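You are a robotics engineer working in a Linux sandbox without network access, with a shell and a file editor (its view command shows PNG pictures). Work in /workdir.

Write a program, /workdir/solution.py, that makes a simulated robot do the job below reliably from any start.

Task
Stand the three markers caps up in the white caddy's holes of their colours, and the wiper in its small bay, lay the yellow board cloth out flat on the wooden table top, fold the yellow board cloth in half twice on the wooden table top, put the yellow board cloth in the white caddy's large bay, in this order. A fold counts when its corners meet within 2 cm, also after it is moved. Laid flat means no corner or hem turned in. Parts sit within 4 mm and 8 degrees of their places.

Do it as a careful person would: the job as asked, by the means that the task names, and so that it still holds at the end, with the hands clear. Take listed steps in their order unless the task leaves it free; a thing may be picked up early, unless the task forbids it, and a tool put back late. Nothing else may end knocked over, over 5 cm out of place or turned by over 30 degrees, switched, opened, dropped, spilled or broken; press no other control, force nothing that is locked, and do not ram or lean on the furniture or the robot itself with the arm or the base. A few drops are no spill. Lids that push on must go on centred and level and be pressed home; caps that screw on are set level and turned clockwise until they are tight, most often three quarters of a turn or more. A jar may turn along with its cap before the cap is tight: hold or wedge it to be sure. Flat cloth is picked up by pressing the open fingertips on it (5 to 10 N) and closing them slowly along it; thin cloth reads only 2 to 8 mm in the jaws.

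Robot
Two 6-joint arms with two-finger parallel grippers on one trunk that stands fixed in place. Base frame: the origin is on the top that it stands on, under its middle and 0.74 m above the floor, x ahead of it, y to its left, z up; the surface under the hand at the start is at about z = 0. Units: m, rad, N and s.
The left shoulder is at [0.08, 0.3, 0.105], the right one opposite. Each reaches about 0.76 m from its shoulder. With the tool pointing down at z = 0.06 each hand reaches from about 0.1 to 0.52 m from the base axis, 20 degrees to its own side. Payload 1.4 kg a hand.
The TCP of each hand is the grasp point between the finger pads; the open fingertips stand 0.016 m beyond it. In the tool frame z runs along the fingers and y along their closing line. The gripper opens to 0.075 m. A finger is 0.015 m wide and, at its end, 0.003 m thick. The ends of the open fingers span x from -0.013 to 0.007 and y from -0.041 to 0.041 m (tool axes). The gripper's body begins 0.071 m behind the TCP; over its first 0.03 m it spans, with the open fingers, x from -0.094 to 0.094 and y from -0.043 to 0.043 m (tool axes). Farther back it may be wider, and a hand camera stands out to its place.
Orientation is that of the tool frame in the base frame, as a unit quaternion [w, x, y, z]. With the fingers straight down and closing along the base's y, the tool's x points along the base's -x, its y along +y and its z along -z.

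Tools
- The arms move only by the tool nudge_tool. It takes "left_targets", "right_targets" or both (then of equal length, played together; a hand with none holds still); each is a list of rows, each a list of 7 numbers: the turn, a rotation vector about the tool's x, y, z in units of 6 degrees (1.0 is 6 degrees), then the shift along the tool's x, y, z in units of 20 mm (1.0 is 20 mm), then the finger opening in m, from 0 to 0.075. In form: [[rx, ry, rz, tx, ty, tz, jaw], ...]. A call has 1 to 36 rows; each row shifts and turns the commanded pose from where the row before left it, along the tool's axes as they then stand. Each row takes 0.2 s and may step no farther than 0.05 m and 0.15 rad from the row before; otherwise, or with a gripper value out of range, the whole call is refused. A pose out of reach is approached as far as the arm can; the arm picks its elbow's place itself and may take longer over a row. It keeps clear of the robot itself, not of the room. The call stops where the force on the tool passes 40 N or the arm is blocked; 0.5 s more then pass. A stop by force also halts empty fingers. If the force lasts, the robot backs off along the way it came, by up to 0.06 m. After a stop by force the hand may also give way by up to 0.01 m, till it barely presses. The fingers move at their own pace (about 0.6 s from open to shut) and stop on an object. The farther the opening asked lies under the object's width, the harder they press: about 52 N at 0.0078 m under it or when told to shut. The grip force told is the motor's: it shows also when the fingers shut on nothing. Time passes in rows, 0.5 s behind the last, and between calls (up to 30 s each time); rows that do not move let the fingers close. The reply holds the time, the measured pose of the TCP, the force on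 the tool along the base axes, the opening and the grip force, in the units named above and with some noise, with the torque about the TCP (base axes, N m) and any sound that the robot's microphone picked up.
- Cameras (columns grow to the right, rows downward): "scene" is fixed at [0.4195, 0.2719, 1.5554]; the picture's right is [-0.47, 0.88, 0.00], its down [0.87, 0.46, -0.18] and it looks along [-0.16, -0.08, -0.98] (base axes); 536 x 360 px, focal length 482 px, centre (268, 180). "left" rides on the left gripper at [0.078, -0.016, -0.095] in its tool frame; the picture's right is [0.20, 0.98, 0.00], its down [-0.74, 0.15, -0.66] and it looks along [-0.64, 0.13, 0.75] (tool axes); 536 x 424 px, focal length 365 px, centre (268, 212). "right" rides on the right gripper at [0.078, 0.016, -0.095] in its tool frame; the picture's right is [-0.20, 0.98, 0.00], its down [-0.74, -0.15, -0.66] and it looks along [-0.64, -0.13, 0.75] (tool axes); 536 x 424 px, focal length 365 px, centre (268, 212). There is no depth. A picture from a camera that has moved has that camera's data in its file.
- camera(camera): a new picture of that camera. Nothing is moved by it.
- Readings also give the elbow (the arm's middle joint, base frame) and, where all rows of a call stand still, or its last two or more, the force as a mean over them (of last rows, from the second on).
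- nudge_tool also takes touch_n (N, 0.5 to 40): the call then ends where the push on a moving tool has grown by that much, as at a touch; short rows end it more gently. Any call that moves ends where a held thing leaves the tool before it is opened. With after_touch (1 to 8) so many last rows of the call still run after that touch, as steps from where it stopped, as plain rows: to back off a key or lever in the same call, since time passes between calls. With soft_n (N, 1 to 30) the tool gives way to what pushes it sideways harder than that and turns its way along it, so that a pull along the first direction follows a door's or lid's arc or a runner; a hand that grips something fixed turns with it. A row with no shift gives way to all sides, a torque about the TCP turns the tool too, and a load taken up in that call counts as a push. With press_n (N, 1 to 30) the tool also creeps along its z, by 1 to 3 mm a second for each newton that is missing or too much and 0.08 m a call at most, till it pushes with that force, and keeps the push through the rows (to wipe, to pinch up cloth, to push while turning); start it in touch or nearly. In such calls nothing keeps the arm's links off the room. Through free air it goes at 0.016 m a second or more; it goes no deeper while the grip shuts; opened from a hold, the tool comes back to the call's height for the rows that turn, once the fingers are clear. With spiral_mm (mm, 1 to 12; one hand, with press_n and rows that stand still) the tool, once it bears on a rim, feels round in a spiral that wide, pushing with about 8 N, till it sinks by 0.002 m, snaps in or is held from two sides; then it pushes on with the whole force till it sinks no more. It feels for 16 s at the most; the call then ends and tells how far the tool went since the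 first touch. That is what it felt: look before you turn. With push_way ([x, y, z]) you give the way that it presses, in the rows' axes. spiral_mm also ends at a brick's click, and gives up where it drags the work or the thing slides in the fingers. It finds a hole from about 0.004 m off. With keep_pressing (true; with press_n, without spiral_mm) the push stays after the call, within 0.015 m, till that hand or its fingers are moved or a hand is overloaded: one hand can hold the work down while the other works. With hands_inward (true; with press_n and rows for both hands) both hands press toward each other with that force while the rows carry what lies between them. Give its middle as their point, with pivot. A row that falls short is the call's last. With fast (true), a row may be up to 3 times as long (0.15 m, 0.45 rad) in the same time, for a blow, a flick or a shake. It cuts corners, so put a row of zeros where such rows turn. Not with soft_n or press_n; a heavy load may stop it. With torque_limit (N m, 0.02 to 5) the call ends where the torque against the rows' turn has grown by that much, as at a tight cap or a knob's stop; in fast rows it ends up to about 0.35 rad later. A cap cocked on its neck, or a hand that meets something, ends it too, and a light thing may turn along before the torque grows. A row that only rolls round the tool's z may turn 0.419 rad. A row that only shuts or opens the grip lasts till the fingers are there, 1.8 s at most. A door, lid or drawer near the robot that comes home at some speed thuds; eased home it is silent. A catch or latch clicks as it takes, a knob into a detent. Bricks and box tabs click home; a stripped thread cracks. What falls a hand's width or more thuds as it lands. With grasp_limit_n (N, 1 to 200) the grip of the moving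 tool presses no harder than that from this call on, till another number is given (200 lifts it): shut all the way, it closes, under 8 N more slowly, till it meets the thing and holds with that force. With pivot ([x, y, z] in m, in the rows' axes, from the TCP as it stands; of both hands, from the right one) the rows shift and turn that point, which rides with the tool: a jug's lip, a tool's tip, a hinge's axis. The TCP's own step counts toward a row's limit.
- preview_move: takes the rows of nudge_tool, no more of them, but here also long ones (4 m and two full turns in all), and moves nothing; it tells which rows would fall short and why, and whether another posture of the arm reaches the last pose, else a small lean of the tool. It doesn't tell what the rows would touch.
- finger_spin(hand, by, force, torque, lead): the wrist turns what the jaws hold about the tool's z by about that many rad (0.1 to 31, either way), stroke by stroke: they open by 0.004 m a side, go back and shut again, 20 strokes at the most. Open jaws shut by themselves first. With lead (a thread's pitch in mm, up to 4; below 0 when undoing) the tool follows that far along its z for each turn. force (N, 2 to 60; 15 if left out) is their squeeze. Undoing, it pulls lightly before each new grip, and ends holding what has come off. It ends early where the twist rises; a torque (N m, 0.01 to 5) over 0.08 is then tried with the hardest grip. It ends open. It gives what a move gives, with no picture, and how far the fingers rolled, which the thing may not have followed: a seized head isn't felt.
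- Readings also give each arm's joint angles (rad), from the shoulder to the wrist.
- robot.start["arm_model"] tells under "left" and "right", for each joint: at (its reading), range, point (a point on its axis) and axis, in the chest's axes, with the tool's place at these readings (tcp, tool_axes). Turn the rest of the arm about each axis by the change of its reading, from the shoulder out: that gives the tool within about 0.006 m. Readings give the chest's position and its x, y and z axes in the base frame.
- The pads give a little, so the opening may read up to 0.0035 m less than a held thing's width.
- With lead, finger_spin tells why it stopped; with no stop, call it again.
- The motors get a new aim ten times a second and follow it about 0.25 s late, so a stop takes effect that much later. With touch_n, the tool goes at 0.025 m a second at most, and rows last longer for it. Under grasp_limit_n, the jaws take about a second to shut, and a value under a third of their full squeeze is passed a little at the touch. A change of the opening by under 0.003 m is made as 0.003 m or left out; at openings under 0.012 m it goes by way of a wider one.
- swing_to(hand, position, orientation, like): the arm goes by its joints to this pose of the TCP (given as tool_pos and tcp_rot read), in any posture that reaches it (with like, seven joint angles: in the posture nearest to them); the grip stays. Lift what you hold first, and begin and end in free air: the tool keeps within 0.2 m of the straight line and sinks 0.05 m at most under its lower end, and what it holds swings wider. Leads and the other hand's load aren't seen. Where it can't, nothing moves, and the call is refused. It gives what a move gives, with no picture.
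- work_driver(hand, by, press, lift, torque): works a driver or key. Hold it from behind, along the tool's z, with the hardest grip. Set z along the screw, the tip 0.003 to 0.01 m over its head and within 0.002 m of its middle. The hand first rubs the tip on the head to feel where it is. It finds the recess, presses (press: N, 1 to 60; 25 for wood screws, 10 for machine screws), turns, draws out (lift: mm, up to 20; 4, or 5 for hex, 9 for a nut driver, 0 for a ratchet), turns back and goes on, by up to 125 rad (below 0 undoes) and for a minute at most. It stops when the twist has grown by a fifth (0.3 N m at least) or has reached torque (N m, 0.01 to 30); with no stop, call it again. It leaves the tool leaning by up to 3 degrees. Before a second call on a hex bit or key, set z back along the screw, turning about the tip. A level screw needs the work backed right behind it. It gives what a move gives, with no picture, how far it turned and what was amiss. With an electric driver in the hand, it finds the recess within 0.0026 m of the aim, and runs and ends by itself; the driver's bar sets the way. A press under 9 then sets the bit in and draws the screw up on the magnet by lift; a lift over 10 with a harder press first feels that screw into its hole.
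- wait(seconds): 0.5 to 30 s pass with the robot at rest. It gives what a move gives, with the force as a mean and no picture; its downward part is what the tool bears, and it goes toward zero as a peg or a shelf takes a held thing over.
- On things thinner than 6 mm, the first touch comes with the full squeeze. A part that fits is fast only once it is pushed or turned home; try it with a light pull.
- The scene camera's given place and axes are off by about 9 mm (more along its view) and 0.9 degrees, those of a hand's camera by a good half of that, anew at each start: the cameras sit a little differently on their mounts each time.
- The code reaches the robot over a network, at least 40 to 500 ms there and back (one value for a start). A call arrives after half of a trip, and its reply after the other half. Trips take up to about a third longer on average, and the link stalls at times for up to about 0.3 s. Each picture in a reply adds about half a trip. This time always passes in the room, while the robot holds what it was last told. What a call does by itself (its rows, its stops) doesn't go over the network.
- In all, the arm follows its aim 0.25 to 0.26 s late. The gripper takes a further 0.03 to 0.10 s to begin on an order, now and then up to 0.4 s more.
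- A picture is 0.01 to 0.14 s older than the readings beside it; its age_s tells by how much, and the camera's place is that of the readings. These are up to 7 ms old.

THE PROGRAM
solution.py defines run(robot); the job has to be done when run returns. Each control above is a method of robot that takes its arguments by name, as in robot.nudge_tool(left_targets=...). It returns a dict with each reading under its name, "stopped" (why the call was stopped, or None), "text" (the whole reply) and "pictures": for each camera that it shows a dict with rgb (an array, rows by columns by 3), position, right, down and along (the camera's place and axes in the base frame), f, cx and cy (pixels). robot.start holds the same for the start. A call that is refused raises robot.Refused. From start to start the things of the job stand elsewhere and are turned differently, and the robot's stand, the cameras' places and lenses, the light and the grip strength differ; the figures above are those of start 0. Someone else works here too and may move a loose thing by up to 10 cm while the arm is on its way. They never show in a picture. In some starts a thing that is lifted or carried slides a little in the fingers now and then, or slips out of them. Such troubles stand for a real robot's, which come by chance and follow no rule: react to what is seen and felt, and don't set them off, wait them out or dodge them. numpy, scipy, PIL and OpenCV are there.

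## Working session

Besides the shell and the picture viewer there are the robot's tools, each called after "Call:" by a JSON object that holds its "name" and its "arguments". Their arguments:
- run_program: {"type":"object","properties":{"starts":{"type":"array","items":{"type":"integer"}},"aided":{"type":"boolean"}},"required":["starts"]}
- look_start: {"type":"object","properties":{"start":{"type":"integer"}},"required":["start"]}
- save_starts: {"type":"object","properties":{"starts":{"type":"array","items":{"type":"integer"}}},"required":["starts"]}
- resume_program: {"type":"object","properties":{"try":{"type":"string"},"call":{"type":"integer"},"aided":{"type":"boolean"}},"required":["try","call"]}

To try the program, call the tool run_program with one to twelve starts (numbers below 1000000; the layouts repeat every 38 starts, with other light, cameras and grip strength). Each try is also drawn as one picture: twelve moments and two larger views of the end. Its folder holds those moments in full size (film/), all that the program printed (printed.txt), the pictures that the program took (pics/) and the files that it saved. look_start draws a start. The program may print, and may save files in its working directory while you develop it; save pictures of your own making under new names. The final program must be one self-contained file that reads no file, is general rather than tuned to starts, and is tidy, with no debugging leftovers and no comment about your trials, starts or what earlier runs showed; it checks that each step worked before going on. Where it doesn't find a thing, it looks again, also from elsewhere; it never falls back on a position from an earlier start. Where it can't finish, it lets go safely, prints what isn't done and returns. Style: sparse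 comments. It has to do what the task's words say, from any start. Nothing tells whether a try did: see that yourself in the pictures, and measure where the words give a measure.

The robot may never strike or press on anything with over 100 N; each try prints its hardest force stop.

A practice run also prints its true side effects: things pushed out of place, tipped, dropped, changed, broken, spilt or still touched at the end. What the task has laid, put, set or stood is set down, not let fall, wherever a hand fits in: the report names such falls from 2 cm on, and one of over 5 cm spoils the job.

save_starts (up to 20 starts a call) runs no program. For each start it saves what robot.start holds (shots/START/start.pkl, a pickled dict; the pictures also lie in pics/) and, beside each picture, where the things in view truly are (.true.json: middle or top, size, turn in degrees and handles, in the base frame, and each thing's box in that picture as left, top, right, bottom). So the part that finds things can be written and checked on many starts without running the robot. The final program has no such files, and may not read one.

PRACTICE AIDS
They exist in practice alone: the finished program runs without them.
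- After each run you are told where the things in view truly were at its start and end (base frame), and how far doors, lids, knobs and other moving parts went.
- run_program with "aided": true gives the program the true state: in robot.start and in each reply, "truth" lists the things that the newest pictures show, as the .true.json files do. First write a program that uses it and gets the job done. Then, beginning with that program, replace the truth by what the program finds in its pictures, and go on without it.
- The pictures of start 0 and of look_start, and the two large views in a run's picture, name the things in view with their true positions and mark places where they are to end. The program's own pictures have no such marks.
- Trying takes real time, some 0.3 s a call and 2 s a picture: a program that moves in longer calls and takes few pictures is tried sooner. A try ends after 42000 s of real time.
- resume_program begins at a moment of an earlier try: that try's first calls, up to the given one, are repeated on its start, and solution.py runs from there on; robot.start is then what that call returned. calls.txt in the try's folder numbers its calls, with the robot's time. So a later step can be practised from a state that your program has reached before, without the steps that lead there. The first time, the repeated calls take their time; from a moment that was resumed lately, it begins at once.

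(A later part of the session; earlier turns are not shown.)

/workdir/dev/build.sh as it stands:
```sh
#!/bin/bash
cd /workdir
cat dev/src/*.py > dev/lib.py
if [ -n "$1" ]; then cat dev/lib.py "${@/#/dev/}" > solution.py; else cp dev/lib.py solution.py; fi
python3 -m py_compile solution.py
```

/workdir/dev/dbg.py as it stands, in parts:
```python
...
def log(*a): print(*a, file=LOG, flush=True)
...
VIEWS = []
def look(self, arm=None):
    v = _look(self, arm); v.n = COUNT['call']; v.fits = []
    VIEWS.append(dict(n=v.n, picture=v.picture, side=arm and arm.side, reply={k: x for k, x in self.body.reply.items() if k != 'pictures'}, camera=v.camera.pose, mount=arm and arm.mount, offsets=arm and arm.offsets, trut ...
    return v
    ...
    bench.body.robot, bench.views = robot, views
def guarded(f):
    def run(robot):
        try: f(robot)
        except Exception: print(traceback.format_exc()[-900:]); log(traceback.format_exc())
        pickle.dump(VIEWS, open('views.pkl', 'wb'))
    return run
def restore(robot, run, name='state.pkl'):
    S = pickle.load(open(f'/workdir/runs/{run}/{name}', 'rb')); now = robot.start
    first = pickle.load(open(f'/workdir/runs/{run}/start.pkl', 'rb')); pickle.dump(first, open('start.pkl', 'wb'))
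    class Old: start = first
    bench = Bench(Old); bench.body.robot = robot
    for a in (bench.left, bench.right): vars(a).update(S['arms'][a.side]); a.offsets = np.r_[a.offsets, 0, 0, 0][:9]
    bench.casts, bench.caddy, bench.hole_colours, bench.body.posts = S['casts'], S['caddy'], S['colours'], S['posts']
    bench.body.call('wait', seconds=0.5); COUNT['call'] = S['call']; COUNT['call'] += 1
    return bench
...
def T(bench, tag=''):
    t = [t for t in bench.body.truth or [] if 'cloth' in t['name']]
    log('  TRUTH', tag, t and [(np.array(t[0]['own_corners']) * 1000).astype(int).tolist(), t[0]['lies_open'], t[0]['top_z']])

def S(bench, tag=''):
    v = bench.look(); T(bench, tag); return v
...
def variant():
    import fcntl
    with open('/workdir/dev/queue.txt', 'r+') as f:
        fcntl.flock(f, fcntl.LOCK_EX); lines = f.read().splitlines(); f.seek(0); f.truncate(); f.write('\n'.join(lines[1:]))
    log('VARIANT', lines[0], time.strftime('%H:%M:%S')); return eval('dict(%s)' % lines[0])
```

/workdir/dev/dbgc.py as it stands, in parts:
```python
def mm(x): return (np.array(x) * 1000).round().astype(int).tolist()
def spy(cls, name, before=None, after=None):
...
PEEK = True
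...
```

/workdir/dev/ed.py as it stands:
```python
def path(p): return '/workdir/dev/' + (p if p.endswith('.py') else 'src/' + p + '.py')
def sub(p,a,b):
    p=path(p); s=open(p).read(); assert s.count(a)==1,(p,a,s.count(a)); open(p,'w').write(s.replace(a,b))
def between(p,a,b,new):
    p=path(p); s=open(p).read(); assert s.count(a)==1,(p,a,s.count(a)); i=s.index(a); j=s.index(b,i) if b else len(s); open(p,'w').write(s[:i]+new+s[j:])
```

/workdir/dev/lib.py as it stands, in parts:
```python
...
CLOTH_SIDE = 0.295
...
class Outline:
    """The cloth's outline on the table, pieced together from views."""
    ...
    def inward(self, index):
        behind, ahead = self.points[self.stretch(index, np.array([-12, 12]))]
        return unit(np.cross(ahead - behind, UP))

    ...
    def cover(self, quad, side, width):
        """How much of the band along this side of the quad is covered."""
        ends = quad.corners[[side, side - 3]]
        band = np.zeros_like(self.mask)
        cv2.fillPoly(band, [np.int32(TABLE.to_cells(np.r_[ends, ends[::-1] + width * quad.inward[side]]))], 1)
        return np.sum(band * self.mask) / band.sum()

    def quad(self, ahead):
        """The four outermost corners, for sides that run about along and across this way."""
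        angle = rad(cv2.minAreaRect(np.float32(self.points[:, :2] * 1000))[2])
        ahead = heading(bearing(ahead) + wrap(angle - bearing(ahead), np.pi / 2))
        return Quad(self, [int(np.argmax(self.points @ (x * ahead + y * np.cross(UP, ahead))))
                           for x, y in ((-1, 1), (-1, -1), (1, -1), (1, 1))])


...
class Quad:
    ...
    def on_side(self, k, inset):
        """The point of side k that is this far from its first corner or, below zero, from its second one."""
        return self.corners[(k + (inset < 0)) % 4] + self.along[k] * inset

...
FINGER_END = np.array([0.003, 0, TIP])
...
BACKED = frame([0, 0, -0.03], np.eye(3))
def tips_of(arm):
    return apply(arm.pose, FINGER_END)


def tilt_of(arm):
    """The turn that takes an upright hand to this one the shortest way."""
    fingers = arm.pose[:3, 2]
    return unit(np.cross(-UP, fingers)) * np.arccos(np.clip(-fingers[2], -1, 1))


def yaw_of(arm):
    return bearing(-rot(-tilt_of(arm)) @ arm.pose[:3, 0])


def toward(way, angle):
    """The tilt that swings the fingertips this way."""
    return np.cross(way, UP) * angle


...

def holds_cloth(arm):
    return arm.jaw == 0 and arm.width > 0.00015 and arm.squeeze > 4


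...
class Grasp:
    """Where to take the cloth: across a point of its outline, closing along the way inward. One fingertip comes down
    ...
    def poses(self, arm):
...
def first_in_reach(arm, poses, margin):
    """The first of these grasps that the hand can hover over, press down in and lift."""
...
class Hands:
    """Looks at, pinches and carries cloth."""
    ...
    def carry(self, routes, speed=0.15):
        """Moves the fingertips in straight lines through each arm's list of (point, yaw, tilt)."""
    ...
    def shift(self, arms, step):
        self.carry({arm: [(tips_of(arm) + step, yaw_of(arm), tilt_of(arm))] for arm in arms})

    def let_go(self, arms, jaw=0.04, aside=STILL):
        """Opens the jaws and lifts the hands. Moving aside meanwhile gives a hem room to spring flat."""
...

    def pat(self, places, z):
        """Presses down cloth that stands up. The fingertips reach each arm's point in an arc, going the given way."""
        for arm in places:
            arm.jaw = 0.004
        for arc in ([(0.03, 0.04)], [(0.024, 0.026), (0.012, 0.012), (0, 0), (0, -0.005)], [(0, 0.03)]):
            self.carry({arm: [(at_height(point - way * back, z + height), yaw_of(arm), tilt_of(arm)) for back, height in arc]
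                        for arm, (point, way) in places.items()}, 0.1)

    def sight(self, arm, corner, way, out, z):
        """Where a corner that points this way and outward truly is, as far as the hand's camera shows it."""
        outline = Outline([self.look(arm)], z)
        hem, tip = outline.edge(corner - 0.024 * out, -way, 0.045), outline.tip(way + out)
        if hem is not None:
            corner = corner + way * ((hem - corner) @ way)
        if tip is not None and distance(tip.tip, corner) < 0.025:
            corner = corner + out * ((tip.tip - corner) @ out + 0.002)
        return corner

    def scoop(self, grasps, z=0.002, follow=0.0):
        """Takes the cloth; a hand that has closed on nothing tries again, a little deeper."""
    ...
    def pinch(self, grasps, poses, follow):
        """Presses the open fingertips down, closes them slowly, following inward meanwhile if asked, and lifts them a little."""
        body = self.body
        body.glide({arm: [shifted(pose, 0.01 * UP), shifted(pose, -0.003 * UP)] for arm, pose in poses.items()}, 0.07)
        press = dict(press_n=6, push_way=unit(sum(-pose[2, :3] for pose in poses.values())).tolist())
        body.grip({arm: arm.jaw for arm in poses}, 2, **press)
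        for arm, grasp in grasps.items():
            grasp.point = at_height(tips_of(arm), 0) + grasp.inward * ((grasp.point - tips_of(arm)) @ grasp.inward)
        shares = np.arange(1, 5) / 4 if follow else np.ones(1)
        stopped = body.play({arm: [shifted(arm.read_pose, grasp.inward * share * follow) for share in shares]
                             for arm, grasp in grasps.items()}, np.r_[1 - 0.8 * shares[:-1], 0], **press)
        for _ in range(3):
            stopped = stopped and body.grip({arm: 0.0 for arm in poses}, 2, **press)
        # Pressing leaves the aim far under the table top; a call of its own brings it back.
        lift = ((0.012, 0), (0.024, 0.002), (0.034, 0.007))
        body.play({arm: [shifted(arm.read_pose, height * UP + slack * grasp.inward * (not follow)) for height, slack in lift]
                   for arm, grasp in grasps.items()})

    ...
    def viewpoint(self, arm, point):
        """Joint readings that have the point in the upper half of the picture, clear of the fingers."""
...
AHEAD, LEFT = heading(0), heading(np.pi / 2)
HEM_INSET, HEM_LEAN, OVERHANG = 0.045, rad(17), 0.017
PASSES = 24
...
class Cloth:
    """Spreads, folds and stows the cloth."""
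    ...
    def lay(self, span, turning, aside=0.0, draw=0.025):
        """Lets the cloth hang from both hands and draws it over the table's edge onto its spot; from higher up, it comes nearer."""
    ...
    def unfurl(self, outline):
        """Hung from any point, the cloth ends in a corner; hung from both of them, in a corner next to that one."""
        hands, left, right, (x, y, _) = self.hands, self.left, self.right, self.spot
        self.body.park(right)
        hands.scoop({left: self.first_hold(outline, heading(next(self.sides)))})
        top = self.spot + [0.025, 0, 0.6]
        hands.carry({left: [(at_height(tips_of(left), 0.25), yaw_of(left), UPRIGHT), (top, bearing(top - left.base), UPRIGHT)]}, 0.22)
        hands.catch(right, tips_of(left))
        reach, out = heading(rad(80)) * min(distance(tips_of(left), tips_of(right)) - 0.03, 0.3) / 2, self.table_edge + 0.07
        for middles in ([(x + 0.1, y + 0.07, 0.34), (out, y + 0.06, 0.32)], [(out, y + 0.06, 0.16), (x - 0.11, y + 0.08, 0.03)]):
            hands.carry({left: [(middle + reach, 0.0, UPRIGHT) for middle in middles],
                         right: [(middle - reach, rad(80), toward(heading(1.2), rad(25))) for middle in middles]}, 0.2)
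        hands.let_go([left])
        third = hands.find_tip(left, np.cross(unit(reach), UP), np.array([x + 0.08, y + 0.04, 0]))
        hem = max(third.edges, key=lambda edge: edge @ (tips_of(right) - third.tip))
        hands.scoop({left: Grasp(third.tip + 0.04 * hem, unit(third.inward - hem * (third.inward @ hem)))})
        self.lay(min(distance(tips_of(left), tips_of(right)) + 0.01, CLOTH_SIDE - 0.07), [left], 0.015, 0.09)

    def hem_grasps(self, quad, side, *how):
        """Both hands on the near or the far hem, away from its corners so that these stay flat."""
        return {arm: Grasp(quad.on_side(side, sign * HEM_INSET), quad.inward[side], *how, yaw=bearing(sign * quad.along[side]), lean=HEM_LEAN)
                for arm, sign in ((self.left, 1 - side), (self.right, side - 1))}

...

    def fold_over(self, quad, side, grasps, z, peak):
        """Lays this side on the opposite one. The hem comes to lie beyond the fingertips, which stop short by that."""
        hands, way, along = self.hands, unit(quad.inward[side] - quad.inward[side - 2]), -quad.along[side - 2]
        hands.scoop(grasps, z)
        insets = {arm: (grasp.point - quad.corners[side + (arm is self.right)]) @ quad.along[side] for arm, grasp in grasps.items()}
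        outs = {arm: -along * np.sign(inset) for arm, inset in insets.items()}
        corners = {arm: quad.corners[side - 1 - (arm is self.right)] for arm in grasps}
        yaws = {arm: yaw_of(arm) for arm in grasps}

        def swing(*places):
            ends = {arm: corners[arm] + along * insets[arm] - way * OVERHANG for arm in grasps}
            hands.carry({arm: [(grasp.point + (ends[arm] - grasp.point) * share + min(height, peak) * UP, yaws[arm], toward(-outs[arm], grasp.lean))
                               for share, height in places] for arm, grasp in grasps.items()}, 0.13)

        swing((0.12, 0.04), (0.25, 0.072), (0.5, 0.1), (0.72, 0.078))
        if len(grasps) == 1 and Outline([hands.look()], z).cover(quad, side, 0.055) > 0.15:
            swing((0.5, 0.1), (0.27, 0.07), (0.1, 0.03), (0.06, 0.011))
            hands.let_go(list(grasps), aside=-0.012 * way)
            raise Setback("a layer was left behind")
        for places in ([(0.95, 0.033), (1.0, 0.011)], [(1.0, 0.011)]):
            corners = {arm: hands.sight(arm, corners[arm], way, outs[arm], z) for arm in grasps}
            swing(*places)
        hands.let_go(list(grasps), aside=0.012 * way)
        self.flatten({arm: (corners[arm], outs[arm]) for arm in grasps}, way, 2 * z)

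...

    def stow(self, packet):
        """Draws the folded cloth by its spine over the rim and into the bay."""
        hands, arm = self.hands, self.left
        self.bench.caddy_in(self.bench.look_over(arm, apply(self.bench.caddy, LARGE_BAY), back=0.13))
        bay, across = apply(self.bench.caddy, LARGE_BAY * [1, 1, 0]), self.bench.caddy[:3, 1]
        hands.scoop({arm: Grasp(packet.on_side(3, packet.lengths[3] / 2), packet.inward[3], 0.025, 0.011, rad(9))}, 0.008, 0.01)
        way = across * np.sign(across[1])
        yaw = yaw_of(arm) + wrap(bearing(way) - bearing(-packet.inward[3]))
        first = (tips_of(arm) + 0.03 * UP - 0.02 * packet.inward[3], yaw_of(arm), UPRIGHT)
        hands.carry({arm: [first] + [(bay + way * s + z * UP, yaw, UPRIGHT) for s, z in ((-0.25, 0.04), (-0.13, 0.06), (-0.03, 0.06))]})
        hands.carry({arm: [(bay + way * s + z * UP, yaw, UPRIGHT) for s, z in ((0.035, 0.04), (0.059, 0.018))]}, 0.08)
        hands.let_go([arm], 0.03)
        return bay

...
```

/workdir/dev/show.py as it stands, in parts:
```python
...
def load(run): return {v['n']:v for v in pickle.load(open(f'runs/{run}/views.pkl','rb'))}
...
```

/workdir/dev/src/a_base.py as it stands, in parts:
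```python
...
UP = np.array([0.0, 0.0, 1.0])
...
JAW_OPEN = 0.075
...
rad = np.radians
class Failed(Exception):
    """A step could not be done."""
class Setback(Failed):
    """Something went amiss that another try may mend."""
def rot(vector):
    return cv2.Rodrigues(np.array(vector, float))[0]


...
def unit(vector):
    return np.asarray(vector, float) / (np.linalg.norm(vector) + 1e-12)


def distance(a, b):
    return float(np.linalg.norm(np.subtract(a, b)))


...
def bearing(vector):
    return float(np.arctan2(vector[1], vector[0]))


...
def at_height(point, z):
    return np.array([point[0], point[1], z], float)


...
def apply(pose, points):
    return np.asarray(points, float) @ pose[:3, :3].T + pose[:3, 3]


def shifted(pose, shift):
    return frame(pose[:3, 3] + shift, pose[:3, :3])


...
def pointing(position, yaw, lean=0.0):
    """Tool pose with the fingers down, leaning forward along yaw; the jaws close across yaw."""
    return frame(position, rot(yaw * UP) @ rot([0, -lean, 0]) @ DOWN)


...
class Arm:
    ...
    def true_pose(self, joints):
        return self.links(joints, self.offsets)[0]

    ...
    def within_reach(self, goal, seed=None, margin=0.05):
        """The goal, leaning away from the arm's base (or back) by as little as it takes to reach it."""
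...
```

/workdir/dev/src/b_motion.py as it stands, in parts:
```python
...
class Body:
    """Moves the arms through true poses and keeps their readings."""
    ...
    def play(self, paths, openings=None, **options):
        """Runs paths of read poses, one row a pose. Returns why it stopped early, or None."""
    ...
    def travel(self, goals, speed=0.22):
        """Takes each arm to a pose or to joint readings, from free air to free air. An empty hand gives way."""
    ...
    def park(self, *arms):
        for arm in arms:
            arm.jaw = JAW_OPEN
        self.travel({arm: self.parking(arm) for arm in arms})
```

```bash
cd /workdir && for d in runs/060_start* runs/061_start*; do awk -v d=${d: -2} '/TRUTH RESULT/{r=$3} /^  quad/{if(r!=""){print d, r, $0; r=""}}' $d/log.txt; done | sed 's/\[\[.*\]\] //' | sort -k2,2 -s | cut -c1-150; python3 dev/t59.py 060 | grep -E 'RESULT|==' | cut -c1-200 | awk '/==/{s=$1} /RESULT/{print s, $0}' | sed 's/NL .* | NL-FL/NL-FL/'
```

```text
59 fold_again   quad 0.26 [144, 139, 144, 152] dents [3, 4, 12, 7] blunts [3, 3, 19, 4] [2 3 8 7]
60 fold_again   quad 0.23 [159, 125, 133, 151] dents [9, 16, 5, 6] blunts [7, 3, 6, 12] [ 4  7 19  7]
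60 fold_again   quad 0.24 [140, 134, 142, 143] dents [3, 10, 10, 4] blunts [5, 12, 6, 2] [0 0 3 4]
61 fold_again   quad 0.24 [145, 136, 139, 155] dents [3, 9, 13, 4] blunts [4, 2, 24, 5] [1 1 9 6]
64 fold_again   quad 0.23 [136, 134, 139, 147] dents [3, 4, 4, 6] blunts [3, 3, 7, 5] [2 1 6 7]
65 fold_again   quad 0.26 [138, 167, 131, 146] dents [4, 13, 5, 4] blunts [5, 2, 8, 3] [5 7 1 3]
68 fold_again   quad 0.25 [145, 134, 141, 156] dents [3, 4, 10, 3] blunts [4, 1, 15, 3] [ 0  1 10  8]
69 fold_again   quad 0.24 [145, 136, 133, 162] dents [3, 4, 9, 5] blunts [3, 2, 5, 5] [ 4  0 11  6]
70 fold_again   quad 0.23 [146, 147, 137, 144] dents [5, 6, 7, 2] blunts [3, 8, 5, 3] [3 6 5 2]
71 fold_again   quad 0.26 [148, 159, 149, 160] dents [3, 3, 9, 3] blunts [3, 1, 5, 6] [0 0 0 0]
74 fold_again   quad 0.26 [131, 159, 143, 158] dents [1, 15, 6, 2] blunts [4, 14, 8, 3] [3 0 1 2]
75 fold_again   quad 0.25 [147, 144, 147, 153] dents [2, 3, 3, 2] blunts [2, 4, 6, 2] [0 1 4 4]
76 fold_again   quad 0.25 [145, 144, 144, 156] dents [2, 4, 6, 2] blunts [3, 2, 16, 1] [0 1 6 5]
80 fold_again   quad 0.25 [151, 154, 142, 159] dents [3, 5, 8, 3] blunts [2, 3, 7, 3] [0 2 4 1]
80 fold_again   quad 0.24 [147, 148, 140, 154] dents [6, 5, 7, 2] blunts [6, 2, 13, 2] [2 0 2 0]
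81 fold_again   quad 0.25 [149, 150, 142, 157] dents [2, 4, 7, 3] blunts [6, 2, 8, 6] [0 1 4 1]
59 fold_once   quad 0.49 [300, 140, 287, 140] dents [5, 2, 4, 5] blunts [4, 2, 4, 6] [2 2 2 2]
60 fold_once   quad 0.48 [301, 126, 292, 139] dents [3, 4, 11, 3] blunts [2, 5, 4, 5] [0 3 6 1]
60 fold_once   quad 0.48 [295, 139, 279, 147] dents [3, 4, 5, 9] blunts [2, 4, 6, 8] [4 2 3 2]
61 fold_once   quad 0.50 [297, 141, 274, 146] dents [8, 10, 4, 9] blunts [3, 2, 13, 11] [4 4 5 3]
64 fold_once   quad 0.49 [299, 140, 287, 141] dents [3, 4, 4, 3] blunts [2, 2, 4, 5] [1 3 3 1]
65 fold_once   quad 0.46 [300, 142, 294, 125] dents [3, 3, 10, 2] blunts [2, 4, 4, 3] [0 3 0 2]
68 fold_once   quad 0.49 [296, 139, 285, 142] dents [3, 5, 6, 4] blunts [2, 2, 10, 1] [2 2 2 1]
69 fold_once   quad 0.50 [298, 140, 293, 142] dents [4, 3, 5, 3] blunts [3, 2, 6, 1] [0 1 1 0]
70 fold_once   quad 0.49 [303, 144, 287, 146] dents [2, 3, 2, 3] blunts [5, 2, 5, 2] [3 2 3 3]
71 fold_once   quad 0.49 [304, 144, 292, 143] dents [2, 5, 3, 3] blunts [4, 3, 6, 2] [2 2 2 2]
72 fold_once   quad 0.50 [301, 145, 296, 146] dents [2, 2, 4, 2] blunts [1, 0, 10, 5] [1 0 0 1]
74 fold_once   quad 0.49 [299, 150, 293, 146] dents [2, 2, 13, 2] blunts [1, 3, 5, 6] [1 1 0 1]
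75 fold_once   quad 0.49 [303, 145, 291, 143] dents [2, 2, 4, 2] blunts [3, 3, 2, 5] [1 2 2 2]
76 fold_once   quad 0.49 [296, 145, 292, 142] dents [4, 2, 5, 2] blunts [2, 2, 2, 5] [1 0 0 2]
79 fold_once   quad 0.49 [300, 141, 294, 139] dents [6, 2, 4, 3] blunts [2, 4, 2, 4] [0 2 2 0]
80 fold_once   quad 0.48 [300, 141, 290, 142] dents [2, 4, 5, 2] blunts [1, 3, 3, 8] [2 1 1 2]
80 fold_once   quad 0.48 [304, 137, 297, 147] dents [4, 6, 10, 4] blunts [1, 4, 25, 2] [1 1 3 0]
81 fold_once   quad 0.49 [298, 146, 296, 145] dents [3, 3, 5, 6] blunts [3, 4, 4, 9] [1 2 1 1]
59 stow   quad 0.29 [154, 145, 166, 148] dents [7, 1, 7, 12] blunts [8, 2, 4, 3] [9 4 4 9]
60 stow   quad 0.26 [158, 147, 136, 139] dents [3, 8, 6, 6] blunts [2, 2, 12, 11] [1 9 6 1]
61 stow   quad 0.27 [147, 144, 161, 155] dents [4, 2, 18, 10] blunts [4, 5, 16, 6] [5 0 4 9]
64 stow   quad 0.28 [167, 142, 153, 150] dents [9, 3, 7, 3] blunts [10, 4, 5, 4] [1 3 7 1]
65 stow   quad 0.28 [137, 166, 144, 147] dents [4, 15, 8, 11] blunts [4, 2, 17, 5] [8 5 2 0]
70 stow   quad 0.29 [148, 152, 162, 159] dents [1, 5, 7, 8] blunts [5, 3, 11, 2] [7 2 4 9]
81 stow   quad 0.28 [149, 148, 162, 162] dents [3, 2, 9, 7] blunts [3, 2, 15, 5] [4 0 5 9]
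59    RESULT fold_once  NL-FL  -16  -1  2 NR-FR   -3  13  8 top 16
59    RESULT fold_again NL-FL  -29  -2  9 NR-FR   -2  14  9 | NL-NR  -27  10 23 FL-FR    0  26 23 max 49 top 33
59    RESULT stow       NL-FL  -35 -26 27 NR-FR   -3  13  2 | NL-NR  -23   2 22 FL-FR    9  41 -3 max 51 top 37
60    RESULT fold_once  NL-FL  -10  -3  6 NR-FR  -21   0  2 top 16
60    RESULT fold_again NL-FL  -29 -28  8 NR-FR  -18  -2  7 | NL-NR  -21 -18  7 FL-FR  -10   8  6 max 46 top 35
60    RESULT fold_once  NL-FL   -5  -4 15 NR-FR  -13   0  2 top 16
60    RESULT fold_again NL-FL   12 -37-24 NR-FR  -13  -1  1 | NL-NR    6  -1  5 FL-FR  -19  35 30 max 49 top 31
60    RESULT stow       NL-FL    1 -45 -3 NR-FR  -14   0  8 | NL-NR    1  -1  4 FL-FR  -14  44 15 max 48 top 36
61    RESULT fold_once  NL-FL    3 -11  4 NR-FR  -17  -7 -3 top 16
61    RESULT fold_again NL-FL  -14  14 -3 NR-FR  -11  -7  0 | NL-NR    0  39  3 FL-FR    3  18  6 max 39 top 21
61    RESULT stow       NL-FL  -11   7 -1 NR-FR   -6  -5  7 | NL-NR   -5  36 -6 FL-FR    0  24  2 max 36 top 28
64    RESULT fold_once  NL-FL  -13  -2 12 NR-FR  -10   5  5 top 15
64    RESULT fold_again NL-FL    7  -4 -7 NR-FR  -10   4  5 | NL-NR    1  -5  2 FL-FR  -16   3 14 max 21 top 33
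64    RESULT stow       NL-FL   -6  -9 -5 NR-FR   -9   4  5 | NL-NR  -12  -1  2 FL-FR  -15  12 12 max 22 top 33
65    RESULT fold_once  NL-FL   10 -24  0 NR-FR    4   1  4 top 17
65    RESULT fold_again NL-FL   11  -3  1 NR-FR    3   1  2 | NL-NR   22  18  8 FL-FR   14  22  9 max 32 top 31
65    RESULT stow       NL-FL   -3 -28  1 NR-FR    1  -2  1 | NL-NR   19  16  9 FL-FR   23  42  9 max 49 top 30
68    RESULT fold_once  NL-FL   -2  -3  2 NR-FR   -6  -3  1 top 12
68    RESULT fold_again NL-FL   -4  -6  2 NR-FR   -6  -3  1 | NL-NR    1  15 11 FL-FR   -1  18 10 max 23 top 26
69    RESULT fold_once  NL-FL   -5  -2  2 NR-FR   -6   1  5 top 13
69    RESULT fold_again NL-FL    8 -10-12 NR-FR   -7   1  5 | NL-NR   -6  -1  0 FL-FR  -21  10 17 max 28 top 33
```

```bash
cd /workdir && for s in 061_start70 061_start81 060_start65 060_start59; do sed -n '/== stow/,/RESULT stow/p' runs/$s/log.txt | grep -vE 'camera|fit|cal' | cut -c1-170 | sed -n '4,17p'; echo; done
```

```text
  TRUTH hover [[[515, 17, 13], [513, 1, -2], [509, 3, 8], [515, 7, 14]], 0.27, 0.018]
429 t629.4 l4 [416.6 134.7  19.2] w35.7 g0 f5 roll-9.0   
430 t630.5 l2 [416.5 134.6  18.9] w35.7 g0 f4 roll-9.2 {'press_n': 6, 'push_way': [-1.9526251911514254e-17, 0.1564344639623207, 0.9876883407648496]}  
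431 t631.9 l4 [416.6 127.6  21.2] w6.0 g11 f6 roll-9.1 {'press_n': 6, 'push_way': [-1.9526251911514254e-17, 0.1564344639623207, 0.9876883407648496]}  
432 t633.2 l3 [416.4 123.6  42.7] w2.3 g60 f-1 roll-9.1   
  TRUTH closed [[[516, 25, 11], [513, 1, -1], [508, 3, 8], [513, 9, 16]], 0.25, 0.039]
  pressed [[413, 137, 0]]
SCOOP {'kind': 'stow', 'arm': 'l', 'n': 433, 'depth': 25, 'gap': 11, 'tilt': 9.0, 'follow': 0.01, 'io': 0.55, 'lean': 0, 'true_tilt': 9.2, 'true_gap': 12.3, 'z': 3.1, 'w'
434 t638.4 l20 [358.  638.2  84. ] w2.3 g60 f-3 roll2.1   
435 t640.8 l8 [355.9 728.   38.5] w2.3 g60 f0 roll7.9   
436 t641.8 l1 [355.7 729.4  39.2] w30.4 g0 f-1 roll8.2   
437 t643.1 l3 [355.5 728.6  82.6] w30.4 g0 f-2 roll12.1   
  TRUTH RESULT stow [[[446, 618, 13], [435, 591, 6], [431, 593, 11], [438, 598, 18]], 0.28, 0.029]

  TRUTH hover [[[488, 11, 9], [486, 3, 1], [470, 1, 2], [486, 3, 3]], 0.27, 0.018]
368 t499.0 l4 [406.8 139.6  18.1] w36.0 g0 f7 roll-9.1   
369 t500.0 l2 [406.9 139.8  18.1] w36.0 g0 f6 roll-9.1 {'press_n': 6, 'push_way': [5.3569003252096205e-17, 0.15643446405252623, 0.9876883407505622]}  
370 t501.3 l4 [405.9 133.4  18.8] w7.0 g11 f6 roll-9.2 {'press_n': 6, 'push_way': [5.3569003252096205e-17, 0.15643446405252623, 0.9876883407505622]}  
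371 t503.0 l3 [404.1 130.2  37.1] w3.3 g53 f-1 roll-8.9   
  TRUTH closed [[[487, 22, 9], [487, 10, 1], [470, 7, 2], [485, 11, 4]], 0.24, 0.037]
  pressed [[404, 142, 0]]
SCOOP {'kind': 'stow', 'arm': 'l', 'n': 372, 'depth': 25, 'gap': 11, 'tilt': 9.0, 'follow': 0.01, 'io': 0.46, 'lean': 0, 'true_tilt': 9.2, 'true_gap': 13.2, 'z': 2.4, 'w'
373 t507.7 l19 [366.2 633.   81.9] w3.3 g53 f0 roll3.4   
374 t510.0 l8 [365.8 721.5  35.5] w3.3 g53 f1 roll9.8   
375 t510.9 l1 [365.2 722.6  35.9] w30.3 g0 f0 roll10.1   
376 t512.3 l3 [364.4 722.7  80.1] w30.3 g0 f2 roll13.8   
  TRUTH RESULT stow [[[452, 617, 12], [446, 595, 6], [433, 601, 8], [449, 606, 8]], 0.27, 0.026]

  TRUTH hover [[[457, 3, 4], [454, 2, 2], [468, 24, 11], [479, 21, 12]], 0.28, 0.031]
406 t718.3 l4 [393.6 143.1  17.5] w36.0 g0 f8 roll-9.1   
407 t719.7 l2 [393.7 143.2  17.7] w36.0 g0 f6 roll-9.1 {'press_n': 6, 'push_way': [3.883685022207966e-17, 0.15643446397849647, 0.9876883407622874]}  
408 t721.5 l4 [393.4 136.8  16.3] w2.0 g59 f5 roll-9.1 {'press_n': 6, 'push_way': [3.883685022207966e-17, 0.15643446397849647, 0.9876883407622874]}  
409 t723.0 l3 [392.1 133.5  35.2] w2.0 g59 f-1 roll-8.7   
  TRUTH closed [[[458, 0, 4], [455, -1, 1], [476, 32, 13], [479, 17, 12]], 0.26, 0.035]
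  pressed [[390, 147, 0]]
SCOOP {'kind': 'stow', 'arm': 'l', 'n': 410, 'depth': 25, 'gap': 11, 'tilt': 9.0, 'follow': 0.01, 'io': 0.48, 'lean': 0, 'true_tilt': 9.2, 'true_gap': 11.8, 'z': 1.9, 'w'
411 t728.5 l19 [355.2 635.   79. ] w2.0 g59 f-2 roll1.4   
  SWING stow [('l', 412, [353, 635, 63], [352, 640, 60])]
  TRUTH swing [[[427, 509, 3], [424, 508, 1], [446, 538, 24], [447, 522, 9]], 0.24, 0.079]
414 t732.2 l8 [353.7 718.9  33.8] w2.0 g59 f-0 roll6.1   
  SWING stow [('l', 415, [352, 721, 18], [351, 720, 18])]
  TRUTH swing [[[429, 576, 8], [428, 577, 7], [450, 619, 17], [447, 592, 18]], 0.28, 0.036]

  TRUTH hover [[[462, -2, 24], [462, -28, 1], [460, -14, 10], [433, -4, 33]], 0.27, 0.033]
428 t768.8 l4 [408.  123.5  17.7] w35.7 g0 f1 roll-9.1   
429 t770.1 l2 [408.  123.3  17.5] w35.7 g0 f4 roll-9.2 {'press_n': 6, 'push_way': [-1.02006821690502e-17, 0.15643446402056713, 0.9876883407556241]}  
430 t771.9 l4 [413.1 114.9  24.8] w2.7 g54 f2 roll-10.3 {'press_n': 6, 'push_way': [-1.02006821690502e-17, 0.15643446402056713, 0.9876883407556241]}  
431 t773.4 l3 [407.8 113.   41.7] w2.7 g54 f-1 roll-9.5   
  TRUTH closed [[[473, 11, 11], [464, -24, 1], [462, -11, 9], [432, 2, 32]], 0.25, 0.055]
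  pressed [[405, 128, 0]]
SCOOP {'kind': 'stow', 'arm': 'l', 'n': 432, 'depth': 25, 'gap': 11, 'tilt': 9.0, 'follow': 0.01, 'io': 0.39, 'lean': 0, 'true_tilt': 9.3, 'true_gap': 10.3, 'z': 1.7, 'w'
433 t779.1 l20 [360.6 631.9  83.4] w2.7 g54 f1 roll2.4   
  SWING stow [('l', 434, [358, 633, 67], [355, 636, 62])]
  TRUTH swing [[[441, 548, 25], [435, 517, 1], [432, 528, 5], [402, 519, 29]], 0.23, 0.092]
436 t783.0 l8 [355.1 714.1  37.3] w2.7 g54 f0 roll5.9   
  SWING stow [('l', 437, [353, 716, 21], [354, 716, 20])]
  TRUTH swing [[[441, 626, 7], [433, 584, 11], [430, 597, 13], [407, 598, 35]], 0.25, 0.05]
```

```bash
cd /workdir && cat dev/ed.py && cp -r dev/src dev/old/src_1720
python3 - <<'E'
import sys; sys.path.insert(0,'dev')
from ed import *
import inspect
print(inspect.getsource(sub))
E
cat dev/mock.py | head -80
```

```text
def path(p): return '/workdir/dev/' + (p if p.endswith('.py') else 'src/' + p + '.py')
def sub(p,a,b):
    p=path(p); s=open(p).read(); assert s.count(a)==1,(p,a,s.count(a)); open(p,'w').write(s.replace(a,b))
def between(p,a,b,new):
    p=path(p); s=open(p).read(); assert s.count(a)==1,(p,a,s.count(a)); i=s.index(a); j=s.index(b,i) if b else len(s); open(p,'w').write(s[:i]+new+s[j:])
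def sub(p,a,b):
    p=path(p); s=open(p).read(); assert s.count(a)==1,(p,a,s.count(a)); open(p,'w').write(s.replace(a,b))

# mock robot: kinematics + a drawn yellow polygon; smoke-tests solution.py (debug build). usage: python3 dev/mock.py
import sys,pickle,os,numpy as np; os.makedirs('/tmp/mock',exist_ok=True); os.chdir('/tmp/mock'); sys.path.insert(0,'/workdir')
import solution as M; from solution import *
START=pickle.load(open('/workdir/runs/058_start47/start.pkl','rb'))
class Robot:
    class Refused(Exception): pass
    def __init__(s):
        s.start=START; s.arms={n:Arm(n,START) for n in ('left','right')}; s.clock=1.; s.poly=np.array(square_at(np.array([.335,.11,0]))); s.corners=s.poly.copy(); s.hang=None
    def reply(s):
        r=dict(clock=s.clock,stopped=None,text='',truth=[dict(name='cloth',own_corners=s.corners.tolist(),lies_open=1,top_z=0)])
        for n,a in s.arms.items():
            q=Rotation.from_matrix(a.read_pose[:3,:3]).as_quat(); r.update({n+'_tool_pos':a.read_pose[:3,3].tolist(),n+'_tcp_rot':[q[3],*q[:3]],n+'_joint angles':np.insert(a.joints,2,0).tolist(),n+'_width':max(a.jaw,.002),n+'_grasp_force':30*(a.jaw==0),n+'_wrist_force':[0,0,0]})
        return r
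    def preview_move(s,**k): return dict(text='ok')
    def wait(s,**k): return s.reply()
    def nudge_tool(s,**k):
        for n,a in s.arms.items():
            P=a.read_pose
            for row in k.get(n+'_targets',[]):
                row=np.array(row); assert np.linalg.norm(row[3:6])*.02<=.0501 and np.linalg.norm(row[:3])*rad(6)<=.1501 and 0<=row[6]<=.075,row
                P=P@twist(np.r_[row[:3]*rad(6),row[3:6]*.02]); q=a.solve(P,a.joints,margin=-.05)
                if q is None: print('no IK',n,P[:3,3])
                else: a.joints=q
                a.jaw=row[6]; s.clock+=.2/len([x for x in k if 'targets' in x])
            a.read_pose=a.forward(a.joints)
        s.clock+=.7; return s.reply()
    def camera(s,camera):
        p=dict(START['pictures'][camera]); P=given_pose(p) if camera=='scene' else s.arms[camera].read_pose@s.arms[camera].given_mount
        p.update(position=P[:3,3],right=P[:3,0],down=P[:3,1],along=P[:3,2]); cam=Camera(P,p)
        pts=cam.on_plane(np.dstack(np.indices(p['rgb'].shape[:2])[::-1]),0.002); img=np.zeros(p['rgb'].shape,np.uint8); img[:]=(178,150,109)
        img[pts[...,0]>.5]=(90,90,95); inside=np.ones(img.shape[:2],bool)
        for a,b in zip(s.poly,np.roll(s.poly,-1,0)): inside&=(pts-a)@np.cross(UP,b-a)>0
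        img[inside]=(226,200,85); p['rgb']=img; s.clock+=.3
        return dict(s.reply(),pictures={camera:p})
robot=Robot(); bench=Bench(robot); bench.casts={n:np.zeros(3) for n in ('left','right','scene')}; bench.caddy=flat_frame(.303,.665,0); bench.hole_colours=COLOURS
Bench.caddy_in=lambda s,v:None
def then(name,poly,corners):
    f=getattr(Cloth,name)
    def g(s,*a):
        r=f(s,*a); robot.poly=np.array(poly); robot.corners=np.array(corners,float); print(name,'done at',int(robot.clock)); return r
    setattr(Cloth,name,g)
c=np.array([.335,.11,0]); A=square_at(c)
then('fold_once',square_at(c+AHEAD*.074,.148),[A[3]+[.012,.004,.002],A[2]+[-.01,0,.002],A[2],A[3]])
then('fold_again',square_at(c+AHEAD*.074-LEFT*.074,.148,.148),[A[2]]*4)
then('stow',square_at(np.array([.36,.665,0]),.148,.148),[[.43,.6,0]]*4)
if hasattr(Outline,'cover'): Outline.cover=(lambda f: lambda s,*a: f(s,*a)*0)(Outline.cover)
M.PASSES=7
cloth=Cloth(bench); cloth.put_away(); print('ok',robot.clock)
```

```bash
cd /workdir && python3 - <<'E'
import sys; sys.path.insert(0,'dev')
from ed import *
between('i_hands','    def pat(self','    def sight(','''    def touch(self, places, z):
        """Lays the shut fingertips on each arm's point. They come in an arc, going the given way, to push over what stands up."""
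        for arm in places:
            arm.jaw = 0.004
        for arc in ([(0.03, 0.04)], [(0.024, 0.026), (0.012, 0.012), (0, 0), (0, -0.001)]):
            self.carry({arm: [(at_height(point - way * back, z + height), yaw_of(arm), tilt_of(arm)) for back, height in arc]
                        for arm, (point, way) in places.items()}, 0.1)

    def pat(self, places, z):
        self.touch(places, z - 0.004)
        self.shift(places, 0.035 * UP)

    def stroke(self, routes):
        """Slides the fingertips through each arm's steps, pressing lightly, and lifts them."""
        counts = np.max([np.linalg.norm(route, axis=1) for route in routes.values()], 0) // 0.011 + 1
        paths = {arm: np.cumsum([STILL] * 3 + [step / count for step, count in zip(route, counts) for _ in range(int(count))], 0)
                 for arm, route in routes.items()}
        self.body.play({arm: [shifted(arm.read_pose, step) for step in path] for arm, path in paths.items()},
                       press_n=2, push_way=downward(arm.pose for arm in routes))
        self.body.play({arm: [shifted(arm.read_pose, height * UP) for height in (0.015, 0.03, 0.05)] for arm in routes})

''')
sub('i_hands','def holds_cloth(arm):','''def downward(poses):
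    """The way down in the axes of hands that are posed alike."""
    return unit(sum(-pose[2, :3] for pose in poses)).tolist()


def holds_cloth(arm):''')
sub('i_hands','push_way=unit(sum(-pose[2, :3] for pose in poses.values())).tolist())','push_way=downward(poses.values()))')
sub('j_cloth','HEM_INSET, HEM_LEAN, OVERHANG = 0.045, rad(17), 0.017','HEM_INSET, LAYING_INSET, HEM_LEAN = 0.045, 0.062, rad(17)')
sub('j_cloth','self.lay(min(distance(tips_of(left), tips_of(right)) + 0.01, CLOTH_SIDE - 0.07)','self.lay(min(distance(tips_of(left), tips_of(right)) + 0.045, CLOTH_SIDE - 0.07)')
between('j_cloth','    def hem_grasps(','    def fold_over(','''    def hem_grasps(self, quad, side, left_inset, *how):
        """Both hands on the near or the far hem, away from its corners so that these stay flat."""
        return {arm: Grasp(quad.on_side(side, sign * inset), quad.inward[side], *how, yaw=bearing(sign * quad.along[side]), lean=HEM_LEAN)
                for arm, sign, inset in ((self.left, 1 - side, left_inset), (self.right, side - 1, HEM_INSET))}

    def spread(self, outline, quad):
        """Lays the cloth anew from its better hem or, if it is bunched or that doesn't help, from scratch."""
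        flaws = {side: abs(quad.lengths[side] - CLOTH_SIDE) + quad.dents[side] + 0.01 * (side == 0) for side in (0, 2)}
        sides = [0] if quad.corners[:, 0].max() > self.table_edge - 0.012 else sorted(flaws, key=flaws.get)
        side = sides[self.setbacks // 2 % len(sides)]
        needed = min(self.shares[-1] + 0.03, 0.9) if self.shares else 0.52
        if quad.share > needed and flaws[side] < 0.08 and self.setbacks < 4 and len(self.shares) < 5:
            self.hands.scoop(self.hem_grasps(quad, side, LAYING_INSET))
            span = max(distance(tips_of(self.left), tips_of(self.right)), min(quad.lengths[side], CLOTH_SIDE) - LAYING_INSET - HEM_INSET)
            self.lay(span, [self.left, self.right], (HEM_INSET - LAYING_INSET) / 2)
            self.shares.append(quad.share)
        else:
            self.shares = []
            self.unfurl(outline)

    def stretch(self, corners, way, z, pulls=None):
        """Pats down the corners of a hem, pulls it along if asked, and strokes it out to them. Each arm has a corner and the way out to it."""
        self.hands.pat({arm: (corner - 0.011 * (out + way), unit(out + way)) for arm, (corner, out) in corners.items()}, z)
        self.hands.touch({arm: (corner - 0.06 * out - 0.014 * way, way) for arm, (corner, out) in corners.items()}, z)
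        self.hands.stroke({arm: [pulls[arm] if pulls else STILL, 0.058 * out] for arm, (_, out) in corners.items()})

    def smooth(self, quad):
        """Pulls the open cloth square onto its spot and smooths its near hem."""
        grasps, skew = self.hem_grasps(quad, 0, HEM_INSET), bearing(quad.inward[0] - quad.inward[2])
        self.left.jaw = self.right.jaw = 0.004
        self.body.travel({arm: first_in_reach(arm, grasp.poses(arm), 0.04) @ BACKED for arm, grasp in grasps.items()})
        points = np.array([grasp.point for grasp in grasps.values()])
        pulls = self.spot + (points - quad.corners.mean(0)) @ rot(skew * UP) - points
        pulls[:, 0] = np.maximum(pulls[:, 0] - max(pulls[:, 0].max(), 0), np.minimum(0.178 - points[:, 0], 0))
        pulls[:, 1] = np.clip(pulls[:, 1].mean(), -0.015, 0.015)
        self.stretch({self.left: (quad.corners[0], -quad.along[0]), self.right: (quad.corners[1], quad.along[0])},
                     -quad.inward[0], 0.002, dict(zip(grasps, pulls)))

''')
between('j_cloth','    def fold_over(','    def stow(','''    def fold_over(self, quad, side, grasps, z, peak, overhang, follow=0.0):
        """Lays this side on the opposite one. The hem comes to lie beyond the fingertips, which stop short by that.
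        Returns the way that it went and, for each arm, the corner and the way out to it."""
        hands, way, along = self.hands, unit(quad.inward[side] - quad.inward[side - 2]), -quad.along[side - 2]
        hands.scoop(grasps, z, follow)
        insets = {arm: (grasp.point - quad.corners[side + (arm is self.right)]) @ quad.along[side] for arm, grasp in grasps.items()}
        outs = {arm: -along * np.sign(inset) for arm, inset in insets.items()}
        corners = {arm: quad.corners[side - 1 - (arm is self.right)] for arm in grasps}
        yaws = {arm: yaw_of(arm) for arm in grasps}

        def swing(*places):
            ends = {arm: corners[arm] + along * insets[arm] - way * overhang[0] - outs[arm] * overhang[1] for arm in grasps}
            hands.carry({arm: [(grasp.point + (ends[arm] - grasp.point) * share + min(height, peak) * UP, yaws[arm], toward(-outs[arm], grasp.lean))
                               for share, height in places] for arm, grasp in grasps.items()}, 0.13)

        swing((0.12, 0.04), (0.25, 0.072), (0.5, 0.1), (0.72, 0.078))
        if len(grasps) == 1 and Outline([hands.look()], z).cover(quad, side, 0.055) > 0.08:
            swing((0.5, 0.1), (0.27, 0.07), (0.1, 0.03), (0.06, 0.011))
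            hands.let_go(list(grasps), aside=-0.012 * way)
            raise Setback("a layer was left behind")
        for places in ([(0.95, 0.033), (1.0, 0.011)], [(1.0, 0.011)]):
            corners = {arm: hands.sight(arm, corners[arm], way, outs[arm], z) for arm in grasps}
            swing(*places)
        hands.let_go(list(grasps), aside=0.012 * way)
        return {arm: (corners[arm], outs[arm]) for arm in grasps}, way

    def fold_once(self, quad):
        """Lays the near half on the far half."""
        self.shares = []
        self.stretch(*self.fold_over(quad, 0, self.hem_grasps(quad, 0, HEM_INSET, 0.016, 0.009), 0.002, 0.08, (0.015, 0)), 0.004)

    def fold_again(self, strip):
        """Lays the left half on the right half."""
        self.body.park(self.right)
        grasp = Grasp(strip.on_side(3, 0.068), strip.inward[3], 0.023, tilt=rad(4.7))
        corners, way = self.fold_over(strip, 3, {self.left: grasp}, 0.004, 0.04, (0.009, 0.003))
        for inset, approach in ((HEM_INSET, 0), (0.011, 1)):
            self.hands.pat({arm: (corner - inset * out - 0.011 * way, unit(way + approach * out)) for arm, (corner, out) in corners.items()}, 0.008)

''')
sub('j_cloth','rad(9))}, 0.008, 0.01)','rad(9))}, 0.008, 0.026)')
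sub('j_cloth','((0.035, 0.04), (0.059, 0.018))','((0.04, 0.04), (0.062, 0.018))')
between('dbg.py','def guarded(f):','def restore(','''class Packed:
    def __init__(s, rgb): s.data = cv2.imencode('.jpg', rgb, [cv2.IMWRITE_JPEG_QUALITY, 96, cv2.IMWRITE_JPEG_SAMPLING_FACTOR, cv2.IMWRITE_JPEG_SAMPLING_FACTOR_444])[1].tobytes()
    def __reduce__(s): return eval, ("__import__('cv2').imdecode(__import__('numpy').frombuffer(d, 'uint8'), 1)", dict(d=s.data))
def guarded(f):
    def run(robot):
        try: f(robot)
        except Exception: print(traceback.format_exc()[-900:]); log(traceback.format_exc())
        first = next((i for i, v in enumerate(VIEWS) if v['n'] > COUNT.get('cloth', 0)), 0)
        packed = [dict(v, picture=dict(v['picture'], rgb=Packed(v['picture']['rgb']))) for v in VIEWS[:330]]
        pickle.dump(packed, open('views.pkl', 'wb'))
    return run
''')
sub('dbg.py',"        first = next((i for i, v in enumerate(VIEWS) if v['n'] > COUNT.get('cloth', 0)), 0)\n","")
E
cat > dev/exp_s6.py <<'E'
import random, os
random.seed(os.urandom(8))
c = random.choice
BEGAN = time.time(); CAP = 72 * 60
try: VAR = variant()
except Exception: VAR = dict(stroke1=True, follow2=0.018, follow3=0.026)
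PRESSED = {}
_grip = Body.grip
def grip(self, jaws, rows=1, **o):
    r = _grip(self, jaws, rows, **o)
    if 'press_n' in o and min(jaws.values()) > 0: PRESSED.update({a: (a.pose, a.width) for a in jaws})
    return r
Body.grip = grip
_pinch = Hands.pinch
def pinch(self, grasps, poses, follow):
    follow = {'fold_again': VAR['follow2'], 'stow': VAR['follow3']}.get(KIND[0], follow)
    edges = {a: g.point for a, g in grasps.items()}
    _pinch(self, grasps, poses, follow)
    for a, g in grasps.items():
        P, w = PRESSED[a]; y = P[:3, 1] * np.sign(P[:3, 1] @ g.inward); tips = apply(P, FINGER_END)
        log('SCOOP', dict(kind=KIND[0], arm=a.side[0], n=COUNT['call'], depth=mm(g.jaw - g.gap), gap=mm(g.gap), tilt=round(float(np.degrees(g.tilt)), 1), follow=follow,
            io=round(float(g.inward @ unit(g.point - a.base)), 2), lean=int(np.degrees(np.arcsin(abs(P[2, 0])))), true_tilt=round(float(np.degrees(np.arcsin(y[2]))), 1),
            true_gap=round(float((edges[a] - tips) @ g.inward + w / 2) * 1000, 1), z=round(float(tips[2]) * 1000, 1), w=round(a.width * 1000, 1), held=bool(holds_cloth(a))))
Hands.pinch = pinch
KIND = ['job']; LAST = [None]
for _n in ('unfurl', 'spread', 'smooth', 'fold_once', 'fold_again', 'stow', 'set_down'):
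    spy(Cloth, _n, lambda s, *a, _n=_n: (KIND.__setitem__(0, _n), LAST.__setitem__(0, None)), lambda s, r, *a, _n=_n: LAST.__setitem__(0, _n))
def corners(bench):
    t = [t for t in bench.body.truth or [] if 'cloth' in t['name']]
    return np.array(t[0]['own_corners']) if t else None
def peek(hands, arms, tag):
    log('  PEEK', KIND[0], tag, [(a.side[0], hands.bench.look(a).n, mm(tips_of(a))) for a in arms]); T(hands.bench, tag)
spy(Hands, 'pat', None, lambda s, r, places, z: peek(s, list(places)[:1], 'patted'))
spy(Hands, 'stroke', None, lambda s, r, routes: (log('  STROKE', [mm(x) for x in routes.values()]), peek(s, list(routes)[:1], 'stroked')))
spy(Cloth, 'fold_over', None, lambda s, r, *a: peek(s.hands, [s.left], 'before'))
spy(Hands, 'let_go', lambda s, arms, *a, **k: peek(s, arms, 'lowered') if KIND[0] == 'stow' else None)
_stretch = Cloth.stretch
def stretch(s, corners, way, z, pulls=None):
    if KIND[0] == 'smooth': peek(s.hands, [s.left], 'before')
    if KIND[0] == 'smooth' or VAR['stroke1']: return _stretch(s, corners, way, z, pulls)
    s.hands.pat({arm: (corner - 0.011 * (out + way), unit(out + way)) for arm, (corner, out) in corners.items()}, z)
Cloth.stretch = stretch
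def closeups(cloth, points, tag, drop=0.05):
    hands, body = cloth.hands, cloth.body
    for p in points:
        for arm in ([cloth.left, cloth.right] if p[1] < 0.08 else [cloth.left]):
            try:
                pose = arm.true_pose(hands.viewpoint(arm, p)); eye = (pose @ arm.mount)[:3, 3]; arm.jaw = JAW_OPEN
                body.travel({arm: shifted(pose, (p - eye) * drop / eye[2])}); log('  CLOSEUP', tag, arm.side[0], hands.look(arm).n); T(cloth.bench, 'closeup')
            except Setback as e: log('  closeup', e)
    body.park(cloth.right)
_measure = Hands.measure
def measure(self, *a):
    cloth = CLOTH[0]; last, LAST[0], KIND[0] = LAST[0], None, 'job'; age = time.time() - BEGAN
    try: extras(self, cloth, last)
    except Exception: log(traceback.format_exc())
    if age > CAP - 360 and last not in ('smooth', 'fold_once', 'fold_again', 'stow') or age > CAP + 360: raise Failed('time')
    return _measure(self, *a)
Hands.measure = measure
def extras(self, cloth, last):
    if last in ('fold_once', 'fold_again', 'stow'):
        S(self.bench, 'RESULT ' + last); C = corners(self.bench)
        if C is not None and last in ('fold_again', 'stow'): closeups(cloth, [at_height(C.mean(0), 0) + [-0.015, 0.015, 0]], last)
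        if C is not None and last == 'fold_once' and np.ptp(C[:, 0]) < 0.08:
            order = np.argsort(C[:, 1]); middle = C.mean(0) - 0.07 * AHEAD
            closeups(cloth, [at_height(C[p].mean(0) + 0.015 * np.sign(middle - C[p[0]]), 0) for p in (order[:2], order[2:])], last)
        if C is not None and last == 'stow':
            for step in (np.array([0, -0.014, 0]), c([1, -1]) * np.array([0.012, 0, 0])):
                arm = cloth.left; p = at_height(C.mean(0), 0) + [-0.05, 0.06, 0]; arm.jaw = 0.004
                self.body.travel({arm: arm.within_reach(pointing(p + 0.07 * UP, rad(20)))})
                self.touch({arm: (p, STILL)}, 0.012); self.stroke({arm: [step]}); S(self.bench, 'RESULT nudged')
                closeups(cloth, [at_height(corners(self.bench).mean(0), 0) + [-0.015, 0.015, 0]], 'nudged')
_is_stowed = Cloth.is_stowed
def is_stowed(s, o):
    r = _is_stowed(s, o); log('  stowed', r); return r and time.time() - BEGAN > CAP - 25 * 60
Cloth.is_stowed = is_stowed
_is_packet = Cloth.is_packet
Cloth.is_packet = lambda s, q: _is_packet(s, q) and q.corners[:, 1].mean() < 0.5
spy(Cloth, 'fold_once', lambda s, *a: S(s.bench, 'FLAT'))
CLOTH = []
spy(Cloth, 'put_away', lambda s, *a: CLOTH.append(s))
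run = guarded(run)
E
sed -i "s/^M.PASSES=7/M.PASSES=7; M.CAP=1400/" dev/mock.py
dev/build.sh dbg.py dbgc.py exp_s6.py && time python3 dev/mock.py && grep -E '==|!!|Error|Trace|STROKE|stowed|line' /tmp/mock/log.txt | cut -c1-200
python3 - <<'E'
import sys,os; sys.path.insert(0,'/workdir'); os.chdir('/tmp/mock'); import solution as M, pickle, numpy as np
im=pickle.load(open('/workdir/runs/058_start47/start.pkl','rb'))['pictures']['left']['rgb']; s=pickle.dumps([M.Packed(im)]); r=pickle.loads(s)[0]; print(len(s), r.shape, np.abs(r.astype(int)-im).mean())
E
```

```text
fold_once done at 76
fold_again done at 121
stow done at 163
ok 194.09999999999806
== put_away call 0 17:21:07
== smooth call 15 17:21:08
  STROKE [[[0, -10, 0], [0, 58, 0]], [[0, -10, 0], [0, -58, 0]]]
== fold_once call 39 17:21:09
  STROKE [[[0, 0, 0], [0, 58, 0]], [[0, 0, 0], [0, -58, 0]]]
== fold_again call 80 17:21:10
  stowed False
== stow call 117 17:21:11
  STROKE [[[0, -14, 0]]]
  STROKE [[[-12, 0, 0]]]
  stowed True
86751 (424, 536, 3) 1.0441292945649112
real	0m5.851s
user	0m4.918s
sys	0m0.872s
```

```bash
cd /workdir && python3 - <<'E'
rows=[]
for i in range(12):
    rows.append("stroke1=%s, follow2=%s, follow3=%s"%(bool(i%2), (0,0.018)[i//2%2], (0.02,0.028,0.036)[i//4]))
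open('dev/queue.txt','w').write('\n'.join(rows))
E
cat dev/queue.txt
```

```text
stroke1=False, follow2=0, follow3=0.02
stroke1=True, follow2=0, follow3=0.02
stroke1=False, follow2=0.018, follow3=0.02
stroke1=True, follow2=0.018, follow3=0.02
stroke1=False, follow2=0, follow3=0.028
stroke1=True, follow2=0, follow3=0.028
stroke1=False, follow2=0.018, follow3=0.028
stroke1=True, follow2=0.018, follow3=0.028
stroke1=False, follow2=0, follow3=0.036
stroke1=True, follow2=0, follow3=0.036
stroke1=False, follow2=0.018, follow3=0.036
stroke1=True, follow2=0.018, follow3=0.036
```

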